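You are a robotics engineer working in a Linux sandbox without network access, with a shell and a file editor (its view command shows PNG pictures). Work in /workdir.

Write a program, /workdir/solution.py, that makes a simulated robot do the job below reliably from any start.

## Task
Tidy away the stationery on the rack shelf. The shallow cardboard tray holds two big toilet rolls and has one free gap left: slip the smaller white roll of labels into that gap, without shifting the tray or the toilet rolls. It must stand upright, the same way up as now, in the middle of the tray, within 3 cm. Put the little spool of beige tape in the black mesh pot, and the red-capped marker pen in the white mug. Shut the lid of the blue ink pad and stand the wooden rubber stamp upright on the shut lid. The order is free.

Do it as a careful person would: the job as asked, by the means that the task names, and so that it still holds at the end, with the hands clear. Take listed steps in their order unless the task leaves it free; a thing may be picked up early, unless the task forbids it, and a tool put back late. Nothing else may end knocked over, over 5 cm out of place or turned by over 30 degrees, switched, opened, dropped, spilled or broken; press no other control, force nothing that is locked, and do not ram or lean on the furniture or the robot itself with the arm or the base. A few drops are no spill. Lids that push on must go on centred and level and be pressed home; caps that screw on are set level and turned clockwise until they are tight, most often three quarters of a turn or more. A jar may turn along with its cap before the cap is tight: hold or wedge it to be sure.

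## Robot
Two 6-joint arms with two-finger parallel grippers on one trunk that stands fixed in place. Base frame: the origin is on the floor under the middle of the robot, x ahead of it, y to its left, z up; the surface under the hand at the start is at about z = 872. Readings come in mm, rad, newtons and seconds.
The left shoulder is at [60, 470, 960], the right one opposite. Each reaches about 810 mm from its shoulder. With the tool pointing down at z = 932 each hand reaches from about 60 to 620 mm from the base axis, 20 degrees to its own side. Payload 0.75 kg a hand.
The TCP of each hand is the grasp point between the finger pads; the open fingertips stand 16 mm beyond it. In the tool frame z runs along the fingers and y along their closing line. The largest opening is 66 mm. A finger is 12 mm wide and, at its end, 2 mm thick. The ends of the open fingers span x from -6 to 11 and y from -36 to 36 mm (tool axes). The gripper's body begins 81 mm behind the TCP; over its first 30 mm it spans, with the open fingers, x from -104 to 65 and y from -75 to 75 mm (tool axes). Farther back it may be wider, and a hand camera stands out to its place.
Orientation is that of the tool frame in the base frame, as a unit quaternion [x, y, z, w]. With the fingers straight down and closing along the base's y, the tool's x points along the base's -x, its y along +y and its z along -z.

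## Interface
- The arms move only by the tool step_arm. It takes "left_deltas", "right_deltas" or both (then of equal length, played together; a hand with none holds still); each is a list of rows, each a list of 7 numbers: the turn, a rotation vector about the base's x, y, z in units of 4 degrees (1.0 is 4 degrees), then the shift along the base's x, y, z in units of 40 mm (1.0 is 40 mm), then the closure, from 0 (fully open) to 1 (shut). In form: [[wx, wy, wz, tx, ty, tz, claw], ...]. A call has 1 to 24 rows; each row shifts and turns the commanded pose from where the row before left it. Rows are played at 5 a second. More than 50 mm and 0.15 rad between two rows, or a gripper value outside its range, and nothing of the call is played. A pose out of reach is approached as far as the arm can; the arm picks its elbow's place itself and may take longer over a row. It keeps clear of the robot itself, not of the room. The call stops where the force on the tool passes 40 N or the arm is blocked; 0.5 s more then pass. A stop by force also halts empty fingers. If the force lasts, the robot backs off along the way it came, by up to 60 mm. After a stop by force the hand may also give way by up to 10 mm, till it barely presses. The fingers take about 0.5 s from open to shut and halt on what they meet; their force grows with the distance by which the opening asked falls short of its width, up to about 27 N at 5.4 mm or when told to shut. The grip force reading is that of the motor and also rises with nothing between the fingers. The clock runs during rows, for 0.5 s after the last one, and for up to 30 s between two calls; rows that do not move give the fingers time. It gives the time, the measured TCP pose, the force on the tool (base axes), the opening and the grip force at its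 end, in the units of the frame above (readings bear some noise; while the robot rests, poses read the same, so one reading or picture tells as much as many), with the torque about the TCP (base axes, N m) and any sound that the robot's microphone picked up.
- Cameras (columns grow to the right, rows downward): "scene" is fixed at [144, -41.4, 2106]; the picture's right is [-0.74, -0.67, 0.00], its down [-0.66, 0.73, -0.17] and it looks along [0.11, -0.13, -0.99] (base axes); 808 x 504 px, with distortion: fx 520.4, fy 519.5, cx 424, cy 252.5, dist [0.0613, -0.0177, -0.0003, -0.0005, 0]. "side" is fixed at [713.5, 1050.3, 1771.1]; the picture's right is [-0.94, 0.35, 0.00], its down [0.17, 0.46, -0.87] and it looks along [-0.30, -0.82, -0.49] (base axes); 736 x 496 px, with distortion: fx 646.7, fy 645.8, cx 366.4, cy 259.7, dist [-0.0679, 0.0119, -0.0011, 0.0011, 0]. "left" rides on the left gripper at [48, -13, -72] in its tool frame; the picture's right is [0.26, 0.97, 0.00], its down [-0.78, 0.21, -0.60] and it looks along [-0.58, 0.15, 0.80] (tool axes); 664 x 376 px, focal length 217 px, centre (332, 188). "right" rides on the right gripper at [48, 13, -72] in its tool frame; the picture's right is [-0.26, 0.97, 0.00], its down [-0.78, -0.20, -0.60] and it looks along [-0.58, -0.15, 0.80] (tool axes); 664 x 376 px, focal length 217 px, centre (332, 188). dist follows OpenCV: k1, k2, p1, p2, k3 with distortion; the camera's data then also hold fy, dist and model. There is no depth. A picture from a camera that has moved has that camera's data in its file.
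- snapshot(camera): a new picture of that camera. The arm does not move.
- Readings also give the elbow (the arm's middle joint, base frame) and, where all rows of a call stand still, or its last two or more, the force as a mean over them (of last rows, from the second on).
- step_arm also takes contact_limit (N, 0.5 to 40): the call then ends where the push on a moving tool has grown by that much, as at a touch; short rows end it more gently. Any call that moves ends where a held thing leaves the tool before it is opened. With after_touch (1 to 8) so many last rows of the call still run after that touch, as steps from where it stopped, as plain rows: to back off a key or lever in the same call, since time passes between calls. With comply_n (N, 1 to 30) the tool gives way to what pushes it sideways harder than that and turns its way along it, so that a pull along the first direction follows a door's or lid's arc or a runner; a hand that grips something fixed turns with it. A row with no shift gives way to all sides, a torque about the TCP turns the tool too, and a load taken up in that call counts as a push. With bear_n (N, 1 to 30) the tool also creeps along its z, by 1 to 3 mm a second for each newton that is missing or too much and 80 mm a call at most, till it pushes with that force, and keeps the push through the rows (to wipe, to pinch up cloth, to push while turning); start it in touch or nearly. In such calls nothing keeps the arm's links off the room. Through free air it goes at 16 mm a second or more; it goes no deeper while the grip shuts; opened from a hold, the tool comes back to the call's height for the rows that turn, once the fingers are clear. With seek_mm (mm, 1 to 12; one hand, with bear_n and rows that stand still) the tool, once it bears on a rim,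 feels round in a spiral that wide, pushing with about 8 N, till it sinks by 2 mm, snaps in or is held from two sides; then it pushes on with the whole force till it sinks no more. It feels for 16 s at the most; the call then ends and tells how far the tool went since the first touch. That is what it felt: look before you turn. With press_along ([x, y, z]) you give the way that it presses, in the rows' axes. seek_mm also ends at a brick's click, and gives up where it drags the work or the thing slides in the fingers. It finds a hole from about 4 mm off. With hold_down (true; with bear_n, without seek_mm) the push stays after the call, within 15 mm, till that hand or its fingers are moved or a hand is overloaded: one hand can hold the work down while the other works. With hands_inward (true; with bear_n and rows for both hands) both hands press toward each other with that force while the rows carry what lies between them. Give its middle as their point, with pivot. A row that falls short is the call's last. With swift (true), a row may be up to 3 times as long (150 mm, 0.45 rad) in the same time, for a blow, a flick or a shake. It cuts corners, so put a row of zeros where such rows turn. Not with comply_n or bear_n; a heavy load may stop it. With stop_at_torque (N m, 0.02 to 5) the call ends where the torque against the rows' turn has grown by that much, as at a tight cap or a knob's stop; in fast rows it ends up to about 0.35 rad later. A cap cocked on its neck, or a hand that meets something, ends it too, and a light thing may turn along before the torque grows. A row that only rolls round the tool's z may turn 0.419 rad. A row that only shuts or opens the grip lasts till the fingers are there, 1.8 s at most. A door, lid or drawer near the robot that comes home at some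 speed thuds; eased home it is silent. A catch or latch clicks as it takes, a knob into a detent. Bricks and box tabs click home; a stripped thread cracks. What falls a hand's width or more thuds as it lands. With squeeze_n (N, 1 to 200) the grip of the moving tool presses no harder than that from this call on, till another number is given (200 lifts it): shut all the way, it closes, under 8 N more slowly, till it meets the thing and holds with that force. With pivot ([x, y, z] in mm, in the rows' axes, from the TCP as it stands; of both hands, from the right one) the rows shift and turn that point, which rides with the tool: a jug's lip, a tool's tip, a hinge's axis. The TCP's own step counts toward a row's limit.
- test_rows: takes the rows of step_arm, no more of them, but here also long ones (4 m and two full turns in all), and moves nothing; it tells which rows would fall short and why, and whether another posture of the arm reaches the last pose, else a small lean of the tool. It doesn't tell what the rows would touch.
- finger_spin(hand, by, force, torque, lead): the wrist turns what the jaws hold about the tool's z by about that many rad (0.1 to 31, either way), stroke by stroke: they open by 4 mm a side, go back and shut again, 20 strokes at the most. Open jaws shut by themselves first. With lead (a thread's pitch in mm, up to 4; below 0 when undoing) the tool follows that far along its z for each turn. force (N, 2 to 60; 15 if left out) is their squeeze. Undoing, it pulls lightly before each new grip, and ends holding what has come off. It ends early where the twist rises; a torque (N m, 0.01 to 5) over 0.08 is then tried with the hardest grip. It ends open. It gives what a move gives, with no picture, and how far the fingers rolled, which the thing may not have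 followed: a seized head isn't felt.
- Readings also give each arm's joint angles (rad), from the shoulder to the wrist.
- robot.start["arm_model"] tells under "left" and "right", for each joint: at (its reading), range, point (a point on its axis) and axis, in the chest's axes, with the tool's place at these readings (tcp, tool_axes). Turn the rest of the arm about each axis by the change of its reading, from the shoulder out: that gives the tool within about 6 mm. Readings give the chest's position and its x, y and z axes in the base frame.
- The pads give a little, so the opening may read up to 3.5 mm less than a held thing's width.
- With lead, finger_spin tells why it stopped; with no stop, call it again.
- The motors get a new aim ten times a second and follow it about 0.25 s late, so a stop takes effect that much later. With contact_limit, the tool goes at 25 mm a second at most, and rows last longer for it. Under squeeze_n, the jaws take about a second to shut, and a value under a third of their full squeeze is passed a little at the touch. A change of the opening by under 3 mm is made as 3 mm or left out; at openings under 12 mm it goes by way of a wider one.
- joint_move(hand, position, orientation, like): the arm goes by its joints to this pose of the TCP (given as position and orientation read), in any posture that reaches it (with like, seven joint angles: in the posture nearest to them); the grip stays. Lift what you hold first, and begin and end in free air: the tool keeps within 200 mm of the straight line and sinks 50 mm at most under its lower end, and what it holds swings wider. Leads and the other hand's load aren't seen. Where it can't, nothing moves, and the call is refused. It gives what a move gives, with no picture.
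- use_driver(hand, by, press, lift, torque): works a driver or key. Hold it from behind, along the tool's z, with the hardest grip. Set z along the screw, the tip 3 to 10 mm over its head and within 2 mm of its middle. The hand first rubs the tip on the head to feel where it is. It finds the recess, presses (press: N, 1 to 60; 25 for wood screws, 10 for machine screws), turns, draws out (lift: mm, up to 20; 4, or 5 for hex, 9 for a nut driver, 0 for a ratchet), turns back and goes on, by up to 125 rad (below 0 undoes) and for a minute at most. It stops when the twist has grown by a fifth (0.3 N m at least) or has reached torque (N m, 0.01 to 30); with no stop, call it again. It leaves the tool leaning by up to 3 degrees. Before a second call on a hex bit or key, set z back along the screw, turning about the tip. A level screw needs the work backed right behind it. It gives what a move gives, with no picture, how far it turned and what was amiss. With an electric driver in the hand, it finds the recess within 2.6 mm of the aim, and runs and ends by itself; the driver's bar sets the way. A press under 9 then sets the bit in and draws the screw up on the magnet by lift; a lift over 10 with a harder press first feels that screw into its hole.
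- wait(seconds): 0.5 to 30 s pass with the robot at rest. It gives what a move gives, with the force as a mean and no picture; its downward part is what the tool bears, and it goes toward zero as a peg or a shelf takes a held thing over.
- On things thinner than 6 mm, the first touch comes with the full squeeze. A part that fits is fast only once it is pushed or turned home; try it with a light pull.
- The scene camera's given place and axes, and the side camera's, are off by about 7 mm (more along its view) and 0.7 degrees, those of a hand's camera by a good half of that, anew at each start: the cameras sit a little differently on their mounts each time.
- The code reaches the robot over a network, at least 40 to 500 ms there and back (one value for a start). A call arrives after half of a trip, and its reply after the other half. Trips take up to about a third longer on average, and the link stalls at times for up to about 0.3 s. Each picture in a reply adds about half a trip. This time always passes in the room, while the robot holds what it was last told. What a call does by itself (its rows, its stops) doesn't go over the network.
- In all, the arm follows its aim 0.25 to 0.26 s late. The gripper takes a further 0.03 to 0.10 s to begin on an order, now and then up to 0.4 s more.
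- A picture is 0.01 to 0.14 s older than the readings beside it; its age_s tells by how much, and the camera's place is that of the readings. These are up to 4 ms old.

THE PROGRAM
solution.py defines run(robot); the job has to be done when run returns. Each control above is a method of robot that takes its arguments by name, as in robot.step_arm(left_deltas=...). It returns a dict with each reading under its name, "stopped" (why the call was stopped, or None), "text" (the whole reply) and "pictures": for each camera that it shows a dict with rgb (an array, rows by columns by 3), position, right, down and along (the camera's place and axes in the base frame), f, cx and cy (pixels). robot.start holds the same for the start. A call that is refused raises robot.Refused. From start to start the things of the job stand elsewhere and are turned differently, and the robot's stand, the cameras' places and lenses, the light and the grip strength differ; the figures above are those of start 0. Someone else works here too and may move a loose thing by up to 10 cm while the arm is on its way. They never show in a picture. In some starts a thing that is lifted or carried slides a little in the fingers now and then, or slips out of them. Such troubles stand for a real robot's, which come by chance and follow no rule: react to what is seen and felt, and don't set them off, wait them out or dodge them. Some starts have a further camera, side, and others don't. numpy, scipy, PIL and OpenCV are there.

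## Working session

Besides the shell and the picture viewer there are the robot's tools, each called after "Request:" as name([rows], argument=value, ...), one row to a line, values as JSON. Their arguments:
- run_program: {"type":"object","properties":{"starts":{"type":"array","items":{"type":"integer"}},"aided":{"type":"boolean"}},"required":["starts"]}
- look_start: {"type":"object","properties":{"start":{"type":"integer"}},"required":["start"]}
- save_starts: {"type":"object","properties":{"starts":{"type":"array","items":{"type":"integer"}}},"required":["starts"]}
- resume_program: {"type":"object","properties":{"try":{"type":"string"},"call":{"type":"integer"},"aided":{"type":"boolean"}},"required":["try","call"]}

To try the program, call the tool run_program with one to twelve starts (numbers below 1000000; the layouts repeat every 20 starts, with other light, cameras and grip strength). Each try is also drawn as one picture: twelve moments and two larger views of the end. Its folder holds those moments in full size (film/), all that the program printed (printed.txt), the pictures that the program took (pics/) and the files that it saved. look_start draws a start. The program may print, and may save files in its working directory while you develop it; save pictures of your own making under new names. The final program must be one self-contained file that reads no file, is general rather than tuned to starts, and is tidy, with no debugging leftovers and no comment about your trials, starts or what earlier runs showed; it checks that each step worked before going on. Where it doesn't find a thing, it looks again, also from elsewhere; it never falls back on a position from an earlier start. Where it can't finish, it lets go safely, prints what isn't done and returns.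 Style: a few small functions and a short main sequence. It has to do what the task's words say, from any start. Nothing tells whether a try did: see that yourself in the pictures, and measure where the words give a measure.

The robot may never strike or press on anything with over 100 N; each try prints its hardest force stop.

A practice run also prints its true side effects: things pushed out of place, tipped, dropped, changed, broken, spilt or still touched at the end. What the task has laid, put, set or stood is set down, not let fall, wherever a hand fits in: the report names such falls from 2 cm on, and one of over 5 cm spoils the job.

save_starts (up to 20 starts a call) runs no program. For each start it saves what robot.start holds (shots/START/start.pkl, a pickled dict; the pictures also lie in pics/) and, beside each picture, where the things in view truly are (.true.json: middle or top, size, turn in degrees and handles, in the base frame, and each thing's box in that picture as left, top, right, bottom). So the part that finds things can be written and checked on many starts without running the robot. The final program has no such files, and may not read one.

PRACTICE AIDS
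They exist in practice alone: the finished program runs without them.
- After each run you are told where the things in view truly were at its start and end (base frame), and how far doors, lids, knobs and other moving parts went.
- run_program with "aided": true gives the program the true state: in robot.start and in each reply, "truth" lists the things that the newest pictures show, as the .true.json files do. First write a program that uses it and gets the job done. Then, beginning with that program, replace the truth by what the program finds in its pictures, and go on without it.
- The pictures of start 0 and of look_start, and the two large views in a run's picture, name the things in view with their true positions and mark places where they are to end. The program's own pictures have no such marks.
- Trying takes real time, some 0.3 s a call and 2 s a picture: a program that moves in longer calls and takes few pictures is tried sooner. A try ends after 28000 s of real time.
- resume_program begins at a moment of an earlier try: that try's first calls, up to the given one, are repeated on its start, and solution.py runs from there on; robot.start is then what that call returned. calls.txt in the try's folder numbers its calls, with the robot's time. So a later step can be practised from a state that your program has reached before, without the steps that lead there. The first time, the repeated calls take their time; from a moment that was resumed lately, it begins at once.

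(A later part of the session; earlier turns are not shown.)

Request:
run_program(starts=[305,306,307,308,309,310,311,312,313,317], aided=false)

```text
start 305: the program ran to its end; ended at 480 s after 214 calls; force stops 0; side effects: none; picture: runs/059_start305/film.png
truly, at the start (base frame, mm): label roll middle [320.0, -336.0, 898.0], turned -107.0 degrees; delivery tray top [470.0, -289.0, 876.0], turned -90.0 degrees; tape roll on its spool middle [326.0, -239.0, 893.0], turned -180.0 degrees; pen pot middle [562.0, -16.0, 921.0], turned 169.0 degrees; marker pen middle [338.0, -511.0, 881.0], turned -5.0 degrees; mug middle [535.0, -562.0, 919.0], turned -22.0 degrees; ink pad lid middle [383.0, 26.0, 916.0], turned to 100.2 degrees (shut 0.0, open 180.0); rubber stamp middle [285.0, -150.0, 911.0], turned -88.0 degrees; ink pad middle [364.0, 72.0, 879.0], turned -158.0 degrees; toilet roll middle [470.0, -379.0, 925.0], turned -90.0 degrees; cardboard tray middle [470.0, -289.0, 887.0], turned -90.0 degrees; toilet roll middle [470.0, -199.0, 925.0], turned -90.0 degrees; day pad pack middle [660.0, -289.0, 914.0], turned -87.0 degrees
truly, at the end (base frame, mm): label roll middle [455.0, -288.0, 902.0], turned 167.0 degrees; delivery tray top [470.0, -289.0, 876.0], turned -90.0 degrees; tape roll on its spool middle [569.0, -22.0, 897.0], turned 110.0 degrees; pen pot middle [562.0, -16.0, 921.0], turned 169.0 degrees; marker pen middle [516.0, -553.0, 946.0], turned 34.0 degrees; mug middle [535.0, -562.0, 919.0], turned -22.0 degrees; ink pad lid middle [364.0, 73.0, 887.0], turned to -0.0 degrees (shut 0.0, open 180.0); rubber stamp middle [367.0, 76.0, 928.0], turned -82.0 degrees; ink pad middle [364.0, 73.0, 879.0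], turned -158.0 degrees; toilet roll middle [470.0, -379.0, 925.0], turned -90.0 degrees; cardboard tray middle [470.0, -289.0, 887.0], turned -90.0 degrees; toilet roll middle [470.0, -199.0, 925.0], turned -90.0 degrees
truly, parts that move: ink pad lid turns from 0 (shut) to 180 (open) degrees: 100.2 at the start, -0 to 100.2 on the way, -0 at the end; black flask flip lid turns from 0 (shut) to 125 (open) degrees: 0.5 at the start, 0.5 to 0.5 on the way, 0.5 at the end; bench scale tare button slides from 0 (shut) to 2 (open) mm: -0 at the start, -0 to -0 on the way, -0 at the end; green flask flip lid turns from 0 (shut) to 125 (open) degrees: 0.6 at the start, 0.6 to 0.6 on the way, 0.6 at the end; green flask lock ring turns from 0 (shut) to 120 (open) degrees: 0 at the start, 0 to 0 on the way, 0 at the end; scanner power switch turns from -10 (shut) to 10 (open) degrees: -10 at the start, -10 to -10 on the way, -10 at the end
all done

start 306: the program ran to its end; ended at 625 s after 253 calls; force stops 0; side effects: none; picture: runs/059_start306/film.png
truly, at the start (base frame, mm): label roll middle [340.0, -343.0, 898.0], turned 94.0 degrees; delivery tray top [470.0, -314.0, 876.0], turned -90.0 degrees; tape roll on its spool middle [274.0, -203.0, 893.0], turned 37.0 degrees; pen pot middle [540.0, -62.0, 921.0], turned -112.0 degrees; marker pen middle [405.0, -551.0, 881.0], turned -83.0 degrees; mug middle [497.0, -558.0, 919.0], turned 109.0 degrees; ink pad lid middle [358.0, 71.0, 916.0], turned to 100.2 degrees (shut 0.0, open 180.0); rubber stamp middle [303.0, -54.0, 911.0], turned 4.0 degrees; ink pad middle [367.0, 23.0, 879.0], turned 11.0 degrees; toilet roll middle [470.0, -224.0, 925.0], turned -90.0 degrees;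 toilet roll middle [470.0, -404.0, 925.0], turned -90.0 degrees; cardboard tray middle [470.0, -314.0, 887.0], turned -90.0 degrees
truly, at the end (base frame, mm): label roll middle [452.0, -314.0, 902.0], turned -136.0 degrees; tape roll on its spool middle [547.0, -56.0, 897.0], turned -111.0 degrees; pen pot middle [540.0, -62.0, 921.0], turned -112.0 degrees; marker pen middle [515.0, -590.0, 946.0], turned 119.0 degrees; mug middle [497.0, -558.0, 919.0], turned 109.0 degrees; ink pad lid middle [366.0, 24.0, 887.0], turned to -0.0 degrees (shut 0.0, open 180.0); rubber stamp middle [366.0, 26.0, 928.0], turned 8.0 degrees; ink pad middle [366.0, 24.0, 879.0], turned 11.0 degrees; toilet roll middle [470.0, -404.0, 925.0], turned -90.0 degrees; cardboard tray middle [470.0, -314.0, 887.0], turned -90.0 degrees; toilet roll middle [470.0, -224.0, 925.0], turned -90.0 degrees
truly, parts that move: ink pad lid turns from 0 (shut) to 180 (open) degrees: 100.2 at the start, -0 to 100.2 on the way, -0 at the end; bench scale tare button slides from 0 (shut) to 2 (open) mm: -0 at the start, -0 to -0 on the way, -0 at the end; soap pump slides from 0 (shut) to 13 (open) mm: -0 at the start, -0 to -0 on the way, -0 at the end; scanner power switch turns from -10 (shut) to 10 (open) degrees: -10 at the start, -10 to -10 on the way, -10 at the end
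setback: the label roll has slipped out of the fingers
setback: the label roll has to be taken again
all done

start 307: the program ran to its end; ended at 412 s after 214 calls; force stops 0; side effects: none; picture: runs/059_start307/film.png
truly, at the start (base frame, mm): label roll middle [273.0, -349.0, 898.0], turned 161.0 degrees; delivery tray top [470.0, -320.0, 876.0], turned -90.0 degrees; tape roll on its spool middle [265.0, -257.0, 893.0], turned 32.0 degrees; pen pot middle [541.0, -103.0, 921.0], turned -80.0 degrees; marker pen middle [359.0, -388.0, 881.0], turned -94.0 degrees; mug middle [452.0, -538.0, 919.0], turned -176.0 degrees; ink pad lid middle [490.0, 91.0, 916.0], turned to 100.2 degrees (shut 0.0, open 180.0); rubber stamp middle [397.0, -76.0, 911.0], turned 51.0 degrees; ink pad middle [460.0, 52.0, 879.0], turned -37.0 degrees; toilet roll middle [470.0, -230.0, 925.0], turned -90.0 degrees; toilet roll middle [470.0, -410.0, 925.0], turned -90.0 degrees; cardboard tray middle [470.0, -320.0, 887.0], turned -90.0 degrees
truly, at the end (base frame, mm): label roll middle [454.0, -318.0, 902.0], turned -71.0 degrees; tape roll on its spool middle [533.0, -107.0, 896.0], turned 14.0 degrees; pen pot middle [541.0, -103.0, 921.0], turned -80.0 degrees; marker pen middle [471.0, -537.0, 946.0], turned 25.0 degrees; mug middle [452.0, -538.0, 919.0], turned -176.0 degrees; ink pad lid middle [460.0, 52.0, 887.0], turned to -0.0 degrees (shut 0.0, open 180.0); rubber stamp middle [460.0, 52.0, 928.0], turned 112.0 degrees; ink pad middle [460.0, 52.0, 879.0], turned -37.0 degrees; toilet roll middle [470.0, -410.0, 925.0], turned -90.0 degrees; cardboard tray middle [470.0, -320.0, 887.0], turned -90.0 degrees; toilet roll middle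 [470.0, -230.0, 925.0], turned -90.0 degrees
truly, parts that move: ink pad lid turns from 0 (shut) to 180 (open) degrees: 100.2 at the start, -0 to 100.2 on the way, -0 at the end; bench scale tare button slides from 0 (shut) to 2 (open) mm: -0 at the start, -0 to -0 on the way, -0 at the end
all done

start 308: the program ran to its end; ended at 438 s after 216 calls; force stops 0; side effects: none; picture: runs/059_start308/film.png
truly, at the start (base frame, mm): label roll middle [299.0, -302.0, 898.0], turned 140.0 degrees; delivery tray top [470.0, -280.0, 876.0], turned -90.0 degrees; tape roll on its spool middle [275.0, -158.0, 893.0], turned 0.0 degrees; pen pot middle [533.0, -31.0, 921.0], turned -104.0 degrees; marker pen middle [313.0, -517.0, 881.0], turned -25.0 degrees; mug middle [516.0, -576.0, 919.0], turned -149.0 degrees; ink pad lid middle [346.0, 115.0, 916.0], turned to 100.2 degrees (shut 0.0, open 180.0); rubber stamp middle [350.0, -85.0, 911.0], turned -79.0 degrees; ink pad middle [309.0, 147.0, 879.0], turned -131.0 degrees; toilet roll middle [470.0, -190.0, 925.0], turned -90.0 degrees; toilet roll middle [470.0, -370.0, 925.0], turned -90.0 degrees; cardboard tray middle [470.0, -280.0, 887.0], turned -90.0 degrees; family pad pack middle [619.0, 255.0, 924.0], turned -93.0 degrees
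truly, at the end (base frame, mm): label roll middle [452.0, -281.0, 902.0], turned 134.0 degrees; tape roll on its spool middle [540.0, -25.0, 897.0], turned 112.0 degrees; pen pot middle [533.0, -31.0, 921.0], turned -104.0 degrees; marker pen middle [531.0, -566.0, 946.0], turned 34.0 degrees; mug middle [516.0, -576.0, 919.0], turned -149.0 degrees; ink pad lid middle [309.0, 147.0, 887.0], turned to -0.0 degrees (shut 0.0, open 180.0); rubber stamp middle [310.0, 149.0, 928.0], turned 50.0 degrees; ink pad middle [309.0, 147.0, 879.0], turned -131.0 degrees; toilet roll middle [470.0, -370.0, 925.0], turned -90.0 degrees; cardboard tray middle [470.0, -280.0, 887.0], turned -90.0 degrees; toilet roll middle [470.0, -190.0, 925.0], turned -90.0 degrees
truly, parts that move: ink pad lid turns from 0 (shut) to 180 (open) degrees: 100.2 at the start, -0 to 100.2 on the way, -0 at the end; bench scale tare button slides from 0 (shut) to 2 (open) mm: -0 at the start, -0 to -0 on the way, -0 at the end; scanner power switch turns from -10 (shut) to 10 (open) degrees: -10 at the start, -10 to -10 on the way, -10 at the end; soap pump slides from 0 (shut) to 13 (open) mm: -0 at the start, -0 to -0 on the way, -0 at the end; black flask flip lid turns from 0 (shut) to 125 (open) degrees: 0.5 at the start, 0.5 to 0.5 on the way, 0.5 at the end; black flask lock ring turns from 0 (shut) to 120 (open) degrees: 0 at the start, 0 to 0 on the way, 0 at the end
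all done

start 309: the program ran to its end; ended at 487 s after 215 calls; force stops 0; side effects: none; picture: runs/059_start309/film.png
truly, at the start (base frame, mm): label roll middle [351.0, -288.0, 898.0], turned 152.0 degrees; delivery tray top [488.0, -250.0, 876.0], turned -90.0 degrees; tape roll on its spool middle [292.0, -182.0, 893.0], turned -174.0 degrees; pen pot middle [536.0, -17.0, 921.0], turned -125.0 degrees; marker pen middle [312.0, -447.0, 881.0], turned -171.0 degrees; mug middle [476.0, -497.0, 919.0], turned 29.0 degrees; ink pad lid middle [379.0, -1.0, 916.0], turned to 100.2 degrees (shut 0.0, open 180.0); rubber stamp middle [244.0, 1.0, 911.0], turned -93.0 degrees; ink pad middle [355.0, 42.0, 879.0], turned -151.0 degrees; toilet roll middle [488.0, -160.0, 925.0], turned -90.0 degrees; toilet roll middle [488.0, -340.0, 925.0], turned -90.0 degrees; cardboard tray middle [488.0, -250.0, 887.0], turned -90.0 degrees
truly, at the end (base frame, mm): label roll middle [470.0, -250.0, 902.0], turned -45.0 degrees; delivery tray top [488.0, -250.0, 876.0], turned -90.0 degrees; tape roll on its spool middle [535.0, -9.0, 896.0], turned -72.0 degrees; pen pot middle [536.0, -17.0, 921.0], turned -125.0 degrees; marker pen middle [462.0, -505.0, 946.0], turned 52.0 degrees; mug middle [476.0, -497.0, 919.0], turned 29.0 degrees; ink pad lid middle [355.0, 44.0, 887.0], turned to -0.0 degrees (shut 0.0, open 180.0); rubber stamp middle [354.0, 45.0, 928.0], turned -148.0 degrees; ink pad middle [355.0, 44.0, 879.0], turned -151.0 degrees; toilet roll middle [488.0, -340.0, 925.0], turned -90.0 degrees; cardboard tray middle [488.0, -250.0, 887.0], turned -90.0 degrees; toilet roll middle [488.0, -160.0, 925.0], turned -90.0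 degrees
truly, parts that move: ink pad lid turns from 0 (shut) to 180 (open) degrees: 100.2 at the start, -0 to 100.2 on the way, -0 at the end; soap pump slides from 0 (shut) to 13 (open) mm: -0 at the start, -0 to -0 on the way, -0 at the end; black flask flip lid turns from 0 (shut) to 125 (open) degrees: 0.5 at the start, 0.5 to 0.5 on the way, 0.5 at the end; green flask flip lid turns from 0 (shut) to 125 (open) degrees: 0.6 at the start, 0.6 to 0.6 on the way, 0.6 at the end; bench scale tare button slides from 0 (shut) to 2 (open) mm: -0 at the start, -0 to -0 on the way, -0 at the end; scanner power switch turns from -10 (shut) to 10 (open) degrees: -10 at the start, -10 to -10 on the way, -10 at the end
all done

start 310: the program ran to its end; ended at 468 s after 218 calls; force stops 0; side effects: none; picture: runs/059_start310/film.png
truly, at the start (base frame, mm): label roll middle [285.0, -286.0, 898.0], turned 98.0 degrees; delivery tray top [470.0, -268.0, 876.0], turned -90.0 degrees; tape roll on its spool middle [347.0, -170.0, 893.0], turned -17.0 degrees; pen pot middle [561.0, -28.0, 921.0], turned -132.0 degrees; marker pen middle [366.0, -577.0, 881.0], turned 40.0 degrees; mug middle [555.0, -593.0, 919.0], turned -52.0 degrees; ink pad lid middle [400.0, 124.0, 916.0], turned to 100.2 degrees (shut 0.0, open 180.0); rubber stamp middle [273.0, -106.0, 911.0], turned 9.0 degrees; ink pad middle [423.0, 167.0, 879.0], turned 152.0 degrees; toilet roll middle [470.0, -178.0, 925.0], turned -90.0 degrees; toilet roll middle [470.0, -358.0, 925.0], turned -90.0 degrees; cardboard tray middle [470.0, -268.0, 887.0], turned -90.0 degrees; family pad pack middle [619.0, 267.0, 924.0], turned -93.0 degrees
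truly, at the end (base frame, mm): label roll middle [456.0, -268.0, 902.0], turned 17.0 degrees; tape roll on its spool middle [566.0, -20.0, 896.0], turned 96.0 degrees; pen pot middle [561.0, -28.0, 921.0], turned -132.0 degrees; marker pen middle [543.0, -576.0, 946.0], turned -96.0 degrees; mug middle [555.0, -593.0, 919.0], turned -52.0 degrees; ink pad lid middle [424.0, 167.0, 887.0], turned to -0.0 degrees (shut 0.0, open 180.0); rubber stamp middle [425.0, 164.0, 928.0], turned -29.0 degrees; ink pad middle [424.0, 167.0, 879.0], turned 152.0 degrees; toilet roll middle [470.0, -358.0, 925.0], turned -90.0 degrees; cardboard tray middle [470.0, -268.0, 887.0], turned -90.0 degrees; toilet roll middle [470.0, -178.0, 925.0], turned -90.0 degrees; family pad pack middle [619.0, 267.0, 924.0], turned -93.0 degrees
truly, parts that move: ink pad lid turns from 0 (shut) to 180 (open) degrees: 100.2 at the start, -0 to 100.2 on the way, -0 at the end; bench scale tare button slides from 0 (shut) to 2 (open) mm: -0 at the start, -0 to -0 on the way, -0 at the end; black flask flip lid turns from 0 (shut) to 125 (open) degrees: 0.5 at the start, 0.5 to 0.5 on the way, 0.5 at the end; green flask flip lid turns from 0 (shut) to 125 (open) degrees: 0.6 at the start, 0.6 to 0.6 on the way, 0.6 at the end; scanner power switch turns from -10 (shut) to 10 (open) degrees: -10 at the start, -10 to -10 on the way, -10 at the end
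all done

start 311: the program ran to its end; ended at 494 s after 246 calls; force stops 0; side effects: none; picture: runs/059_start311/film.png
truly, at the start (base frame, mm): label roll middle [288.0, -326.0, 898.0], turned -5.0 degrees; delivery tray top [470.0, -287.0, 876.0], turned -90.0 degrees; tape roll on its spool middle [279.0, -206.0, 893.0], turned 46.0 degrees; pen pot middle [554.0, -54.0, 921.0], turned -63.0 degrees; marker pen middle [386.0, -529.0, 881.0], turned -160.0 degrees; mug middle [630.0, -514.0, 919.0], turned 95.0 degrees; ink pad lid middle [464.0, 118.0, 916.0], turned to 100.2 degrees (shut 0.0, open 180.0); rubber stamp middle [340.0, -110.0, 911.0], turned -168.0 degrees; ink pad middle [510.0, 137.0, 879.0], turned 112.0 degrees; toilet roll middle [470.0, -197.0, 925.0], turned -90.0 degrees; toilet roll middle [470.0, -377.0, 925.0], turned -90.0 degrees; cardboard tray middle [470.0, -287.0, 887.0], turned -90.0 degrees
truly, at the end (base frame, mm): label roll middle [452.0, -287.0, 902.0], turned 160.0 degrees; delivery tray top [470.0, -287.0, 876.0], turned -90.0 degrees; tape roll on its spool middle [551.0, -62.0, 896.0], turned -93.0 degrees; pen pot middle [554.0, -54.0, 921.0], turned -63.0 degrees; marker pen middle [642.0, -516.0, 946.0], turned -134.0 degrees; mug middle [630.0, -514.0, 919.0], turned 95.0 degrees; ink pad lid middle [510.0, 137.0, 887.0], turned to -0.0 degrees (shut 0.0, open 180.0); rubber stamp middle [512.0, 136.0, 928.0], turned -73.0 degrees; ink pad middle [510.0, 137.0, 879.0], turned 112.0 degrees; toilet roll middle [470.0, -377.0, 925.0], turned -90.0 degrees; cardboard tray middle [470.0, -287.0, 887.0], turned -90.0 degrees; toilet roll middle [470.0, -197.0, 925.0], turned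 -90.0 degrees
truly, parts that move: ink pad lid turns from 0 (shut) to 180 (open) degrees: 100.2 at the start, -0 to 100.2 on the way, -0 at the end; bench scale tare button slides from 0 (shut) to 2 (open) mm: -0 at the start, -0 to -0 on the way, -0 at the end; scanner power switch turns from -10 (shut) to 10 (open) degrees: -10 at the start, -10 to -10 on the way, -10 at the end; soap pump slides from 0 (shut) to 13 (open) mm: -0 at the start, -0 to -0 on the way, -0 at the end
all done

start 312: the program ran to its end; ended at 433 s after 212 calls; force stops 0; side effects: none; picture: runs/059_start312/film.png
truly, at the start (base frame, mm): label roll middle [308.0, -351.0, 898.0], turned 34.0 degrees; delivery tray top [484.0, -316.0, 876.0], turned -90.0 degrees; tape roll on its spool middle [262.0, -215.0, 893.0], turned -155.0 degrees; pen pot middle [545.0, -57.0, 921.0], turned 105.0 degrees; marker pen middle [362.0, -638.0, 881.0], turned 87.0 degrees; mug middle [558.0, -643.0, 919.0], turned -46.0 degrees; ink pad lid middle [482.0, 62.0, 916.0], turned to 100.2 degrees (shut 0.0, open 180.0); rubber stamp middle [291.0, -40.0, 911.0], turned 164.0 degrees; ink pad middle [478.0, 111.0, 879.0], turned -175.0 degrees; toilet roll middle [485.0, -226.0, 925.0], turned -90.0 degrees; toilet roll middle [483.0, -406.0, 925.0], turned -90.0 degrees; cardboard tray middle [484.0, -316.0, 887.0], turned -90.0 degrees; day pad pack middle [660.0, -302.0, 914.0], turned -87.0 degrees; long pad pack middle [659.0, -158.0, 913.0], turned -92.0 degrees
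truly, at the end (base frame, mm): label roll middle [469.0, -316.0, 902.0], turned -52.0 degrees; delivery tray top [484.0, -316.0, 876.0], turned -90.0 degrees; tape roll on its spool middle [548.0, -66.0, 896.0], turned 61.0 degrees; pen pot middle [545.0, -57.0, 921.0], turned 105.0 degrees; marker pen middle [545.0, -649.0, 945.0], turned 82.0 degrees; mug middle [558.0, -643.0, 919.0], turned -46.0 degrees; ink pad lid middle [478.0, 109.0, 887.0], turned to -0.0 degrees (shut 0.0, open 180.0); rubber stamp middle [480.0, 109.0, 928.0], turned -176.0 degrees; ink pad middle [478.0, 109.0, 879.0], turned -175.0 degrees; toilet roll middle [483.0, -406.0, 925.0], turned -90.0 degrees; cardboard tray middle [484.0, -316.0, 887.0], turned -90.0 degrees; toilet roll middle [485.0, -226.0, 925.0], turned -90.0 degrees
truly, parts that move: ink pad lid turns from 0 (shut) to 180 (open) degrees: 100.2 at the start, -0 to 100.2 on the way, -0 at the end; bench scale tare button slides from 0 (shut) to 2 (open) mm: -0 at the start, -0 to -0 on the way, -0 at the end; green flask flip lid turns from 0 (shut) to 125 (open) degrees: 0.6 at the start, 0.6 to 0.6 on the way, 0.6 at the end; scanner power switch turns from -10 (shut) to 10 (open) degrees: -10 at the start, -10 to -10 on the way, -10 at the end
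all done

start 313: the program ran to its end; ended at 534 s after 244 calls; force stops 0; side effects: none; picture: runs/059_start313/film.png
truly, at the start (base frame, mm): label roll middle [363.0, -361.0, 898.0], turned -13.0 degrees; delivery tray top [514.0, -338.0, 876.0], turned -87.0 degrees; tape roll on its spool middle [307.0, -258.0, 893.0], turned 103.0 degrees; pen pot middle [582.0, -12.0, 921.0], turned 164.0 degrees; marker pen middle [301.0, -555.0, 881.0], turned 91.0 degrees; mug middle [502.0, -579.0, 919.0], turned -110.0 degrees; ink pad lid middle [401.0, 58.0, 916.0], turned to 100.2 degrees (shut 0.0, open 180.0); rubber stamp middle [350.0, -86.0, 911.0], turned 140.0 degrees; ink pad middle [439.0, 89.0, 879.0], turned 130.0 degrees; toilet roll middle [510.0, -248.0, 925.0], turned -87.0 degrees; toilet roll middle [518.0, -428.0, 925.0], turned -87.0 degrees; cardboard tray middle [514.0, -338.0, 887.0], turned -87.0 degrees
truly, at the end (base frame, mm): label roll middle [502.0, -339.0, 902.0], turned -100.0 degrees; tape roll on its spool middle [574.0, -10.0, 896.0], turned -17.0 degrees; pen pot middle [582.0, -12.0, 921.0], turned 164.0 degrees; marker pen middle [507.0, -561.0, 946.0], turned 32.0 degrees; mug middle [502.0, -579.0, 919.0], turned -110.0 degrees; ink pad lid middle [439.0, 90.0, 887.0], turned to -0.0 degrees (shut 0.0, open 180.0); rubber stamp middle [443.0, 83.0, 928.0], turned 131.0 degrees; ink pad middle [439.0, 90.0, 879.0], turned 130.0 degrees; toilet roll middle [519.0, -428.0, 925.0], turned -87.0 degrees; cardboard tray middle [514.0, -338.0, 887.0], turned -87.0 degrees; toilet roll middle [510.0, -248.0, 925.0], turned -87.0 degrees
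truly, parts that move: ink pad lid turns from 0 (shut) to 180 (open) degrees: 100.2 at the start, -0 to 100.2 on the way, -0 at the end; bench scale tare button slides from 0 (shut) to 2 (open) mm: -0 at the start, -0 to -0 on the way, -0 at the end; soap pump slides from 0 (shut) to 13 (open) mm: -0 at the start, -0 to -0 on the way, -0 at the end
setback: the marker pen has slipped out of the fingers
setback: the marker pen has to be taken again
all done

start 317: the program ran to its end; ended at 518 s after 241 calls; force stops 0; side effects: none; picture: runs/059_start317/film.png
truly, at the start (base frame, mm): label roll middle [330.0, -280.0, 898.0], turned -90.0 degrees; delivery tray top [470.0, -250.0, 876.0], turned -90.0 degrees; tape roll on its spool middle [320.0, -180.0, 893.0], turned -90.0 degrees; pen pot middle [550.0, -30.0, 921.0], turned -90.0 degrees; marker pen middle [340.0, -450.0, 881.0], turned -90.0 degrees; mug middle [510.0, -508.0, 919.0], turned -90.0 degrees; ink pad lid middle [433.0, 30.0, 916.0], turned to 100.2 degrees (shut 0.0, open 180.0); rubber stamp middle [300.0, -80.0, 911.0], turned -90.0 degrees; ink pad middle [384.0, 30.0, 879.0], turned -90.0 degrees; toilet roll middle [470.0, -340.0, 925.0], turned -90.0 degrees; toilet roll middle [470.0, -160.0, 925.0], turned -90.0 degrees; cardboard tray middle [470.0, -250.0, 887.0], turned -90.0 degrees; day pad pack middle [660.0, -250.0, 914.0], turned -87.0 degrees; family pad pack middle [619.0, 285.0, 924.0], turned -93.0 degrees
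truly, at the end (base frame, mm): label roll middle [458.0, -249.0, 902.0], turned -82.0 degrees; tape roll on its spool middle [552.0, -39.0, 896.0], turned -85.0 degrees; pen pot middle [550.0, -30.0, 921.0], turned -90.0 degrees; marker pen middle [512.0, -492.0, 946.0], turned 8.0 degrees; mug middle [510.0, -508.0, 919.0], turned -90.0 degrees; ink pad lid middle [383.0, 30.0, 887.0], turned to -0.0 degrees (shut 0.0, open 180.0); rubber stamp middle [386.0, 32.0, 928.0], turned -92.0 degrees; ink pad middle [383.0, 30.0, 879.0], turned -90.0 degrees; toilet roll middle [470.0, -340.0, 925.0], turned -90.0 degrees; cardboard tray middle [470.0, -250.0, 887.0], turned -90.0 degrees; toilet roll middle [470.0, -160.0, 925.0], turned -90.0 degrees; family pad pack middle [619.0, 285.0, 924.0], turned -93.0 degrees
truly, parts that move: ink pad lid turns from 0 (shut) to 180 (open) degrees: 100.2 at the start, -0 to 100.2 on the way, -0 at the end; bench scale tare button slides from 0 (shut) to 2 (open) mm: -0 at the start, -0 to -0 on the way, -0 at the end; black flask flip lid turns from 0 (shut) to 125 (open) degrees: 0.5 at the start, 0.5 to 0.5 on the way, 0.5 at the end; green flask flip lid turns from 0 (shut) to 125 (open) degrees: 0.6 at the start, 0.6 to 0.6 on the way, 0.6 at the end; scanner power switch turns from -10 (shut) to 10 (open) degrees: -10 at the start, -10 to -10 on the way, -10 at the end
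setback: the marker pen has slipped out of the fingers
setback: the marker pen has to be taken again
all done
```

```bash
cd /workdir && cmp solution.py my/final_v33.py && for d in runs/05[789]_*; do cmp -s $d/solution.py solution.py || echo "differs: $d"; done
echo "tries: $(ls -d runs/05[789]_* | wc -l), 'all done': $(grep -l '^all done' runs/05[789]_*/printed.txt | wc -l)"; grep -c "slipped" runs/05[789]_*/printed.txt | grep -v ":0"; cat runs/05[789]_*/printed.txt | sort | uniq -c
python - <<'E'
import glob,cv2,json,numpy as np
mug={305:(517,-555),306:(503,-576),307:(471,-537),308:(532,-566),309:(459,-506),310:(543,-578),311:(632,-533),312:(545,-629),313:(508,-561),317:(510,-489)}
ims=[]
for s,m in mug.items():
    best=None
    for f in sorted(glob.glob(f'runs/059_start{s}/pics/*right.png'))[-3:]:
        j=json.load(open(f[:-3]+'json')); d=np.array([*m,950])-j['position']
        u=np.array([d@j['right'],d@j['down']])/(d@j['along'])*j['f']+(j['cx'],j['cy'])
        if np.linalg.norm(d[:2])<160: best=(f,u)
    im=cv2.resize(cv2.imread(best[0]),(374,212)); cv2.putText(im,str(s),(4,204),0,.7,(0,255,255),2); ims.append(im)
while len(ims)%4: ims.append(ims[0]*0)
cv2.imwrite('my/a.jpg',np.vstack([np.hstack(ims[i:i+4]) for i in range(0,len(ims),4)]))
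E
```

```text
tries: 33, 'all done': 33
runs/057_start290/printed.txt:2
runs/057_start297/printed.txt:1
runs/058_start300/printed.txt:1
runs/058_start301/printed.txt:1
runs/058_start302/printed.txt:1
runs/059_start306/printed.txt:1
runs/059_start313/printed.txt:1
runs/059_start317/printed.txt:1
     33 all done
      4 setback: the label roll has moved
      1 setback: the label roll has slipped out of the fingers
      1 setback: the label roll has to be taken again
      1 setback: the label roll is not to be seen
      1 setback: the marker pen has moved
      8 setback: the marker pen has slipped out of the fingers
      8 setback: the marker pen has to be taken again
      2 setback: the marker pen is not to be seen
```

View /workdir/my/a.jpg

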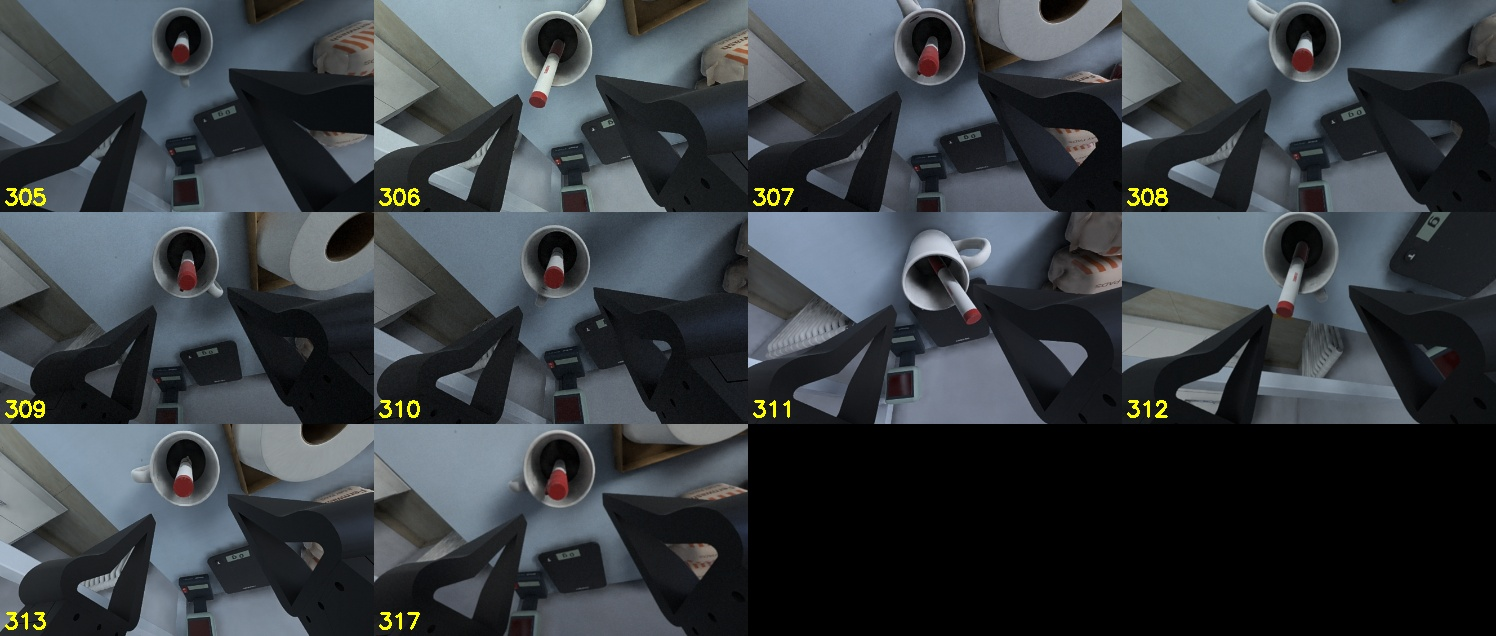

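View /workdir/runs/059_start306/film.png

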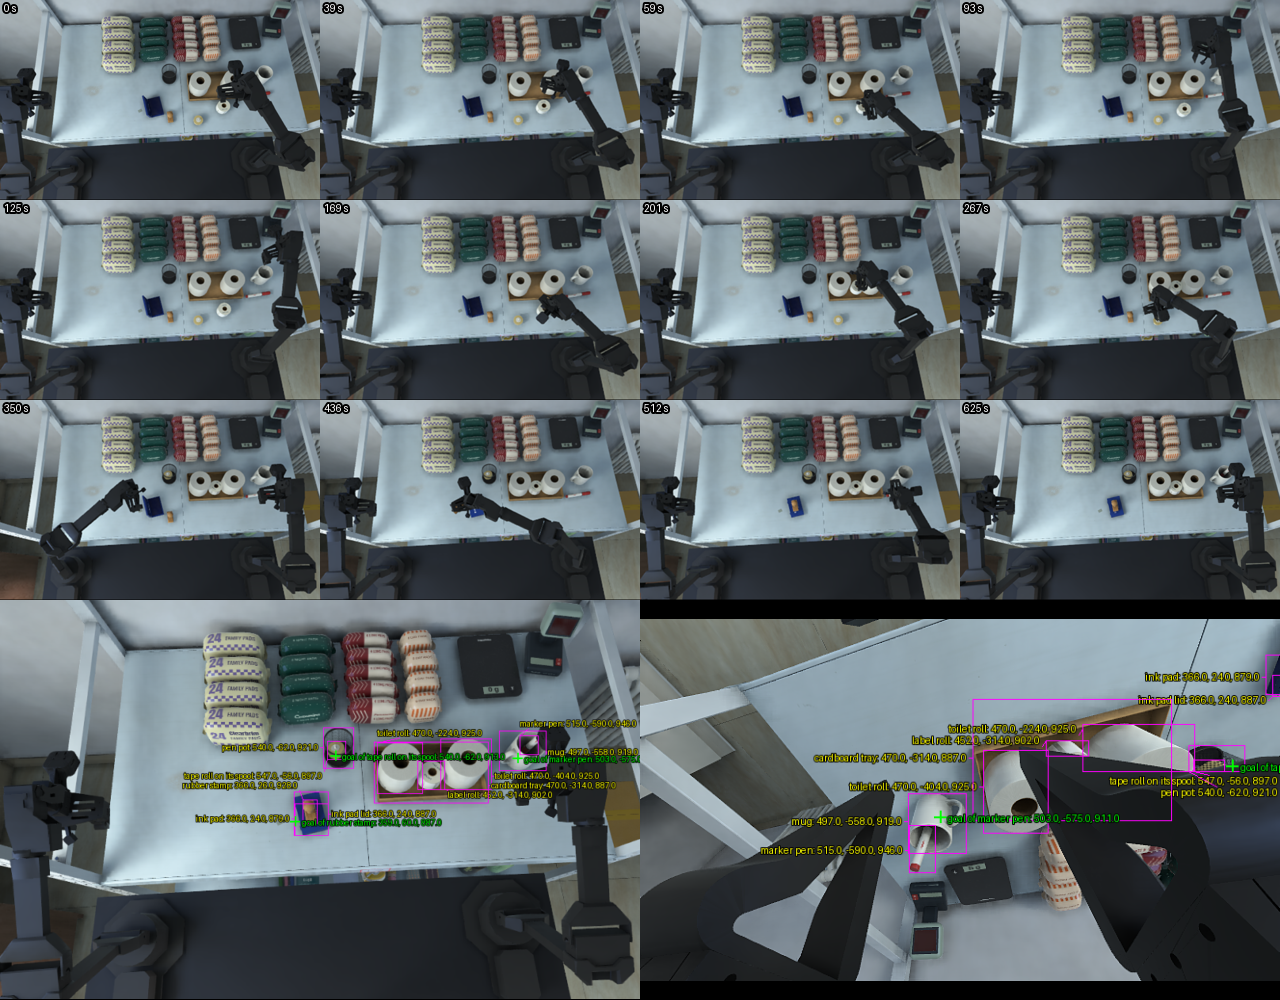

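```bash
cd /workdir && python - <<'E'
import glob,cv2,json,numpy as np
fs=sorted(glob.glob('runs/059_start306/pics/*right.png')); out=[]
def best(files,p):
    r=[]
    for f in files:
        j=json.load(open(f[:-3]+'json')); d=np.array(p)-j['position']; z=d@j['along']
        u=np.array([d@j['right'],d@j['down']])/z*j['f']+(j['cx'],j['cy'])
        if z>0 and 60<u[0]<600 and 25<u[1]<130: r.append((np.linalg.norm(d[:2]),f))
    return min(r)[1]
for f in (best(fs[1:9],(340,-343,924)),best(fs[-10:],(452,-314,928))):
    im=cv2.imread(f); cv2.putText(im,f.split('/')[-1],(4,368),0,.7,(0,255,255),2); out.append(im)
cv2.imwrite('my/a.jpg',np.hstack(out),[cv2.IMWRITE_JPEG_QUALITY,95])
E
```

```text
(no output)
```

View /workdir/my/a.jpg

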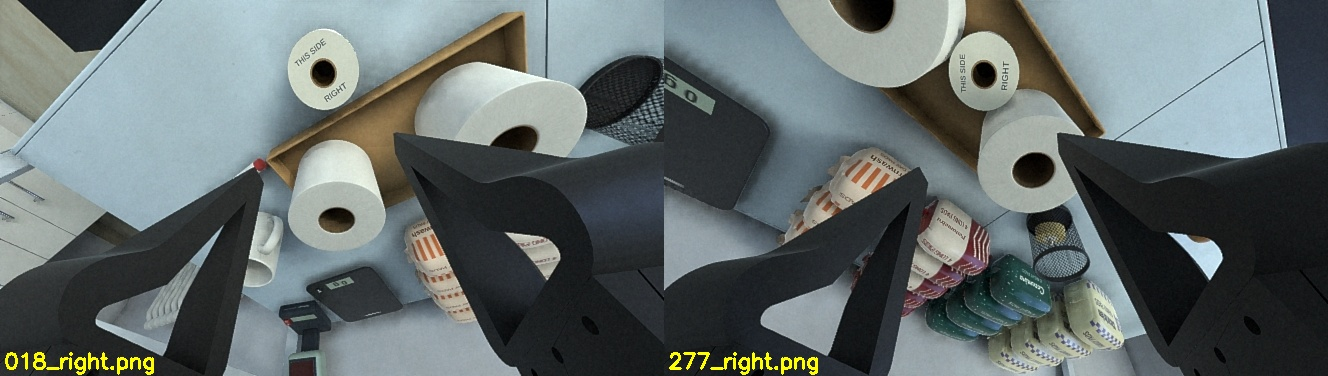

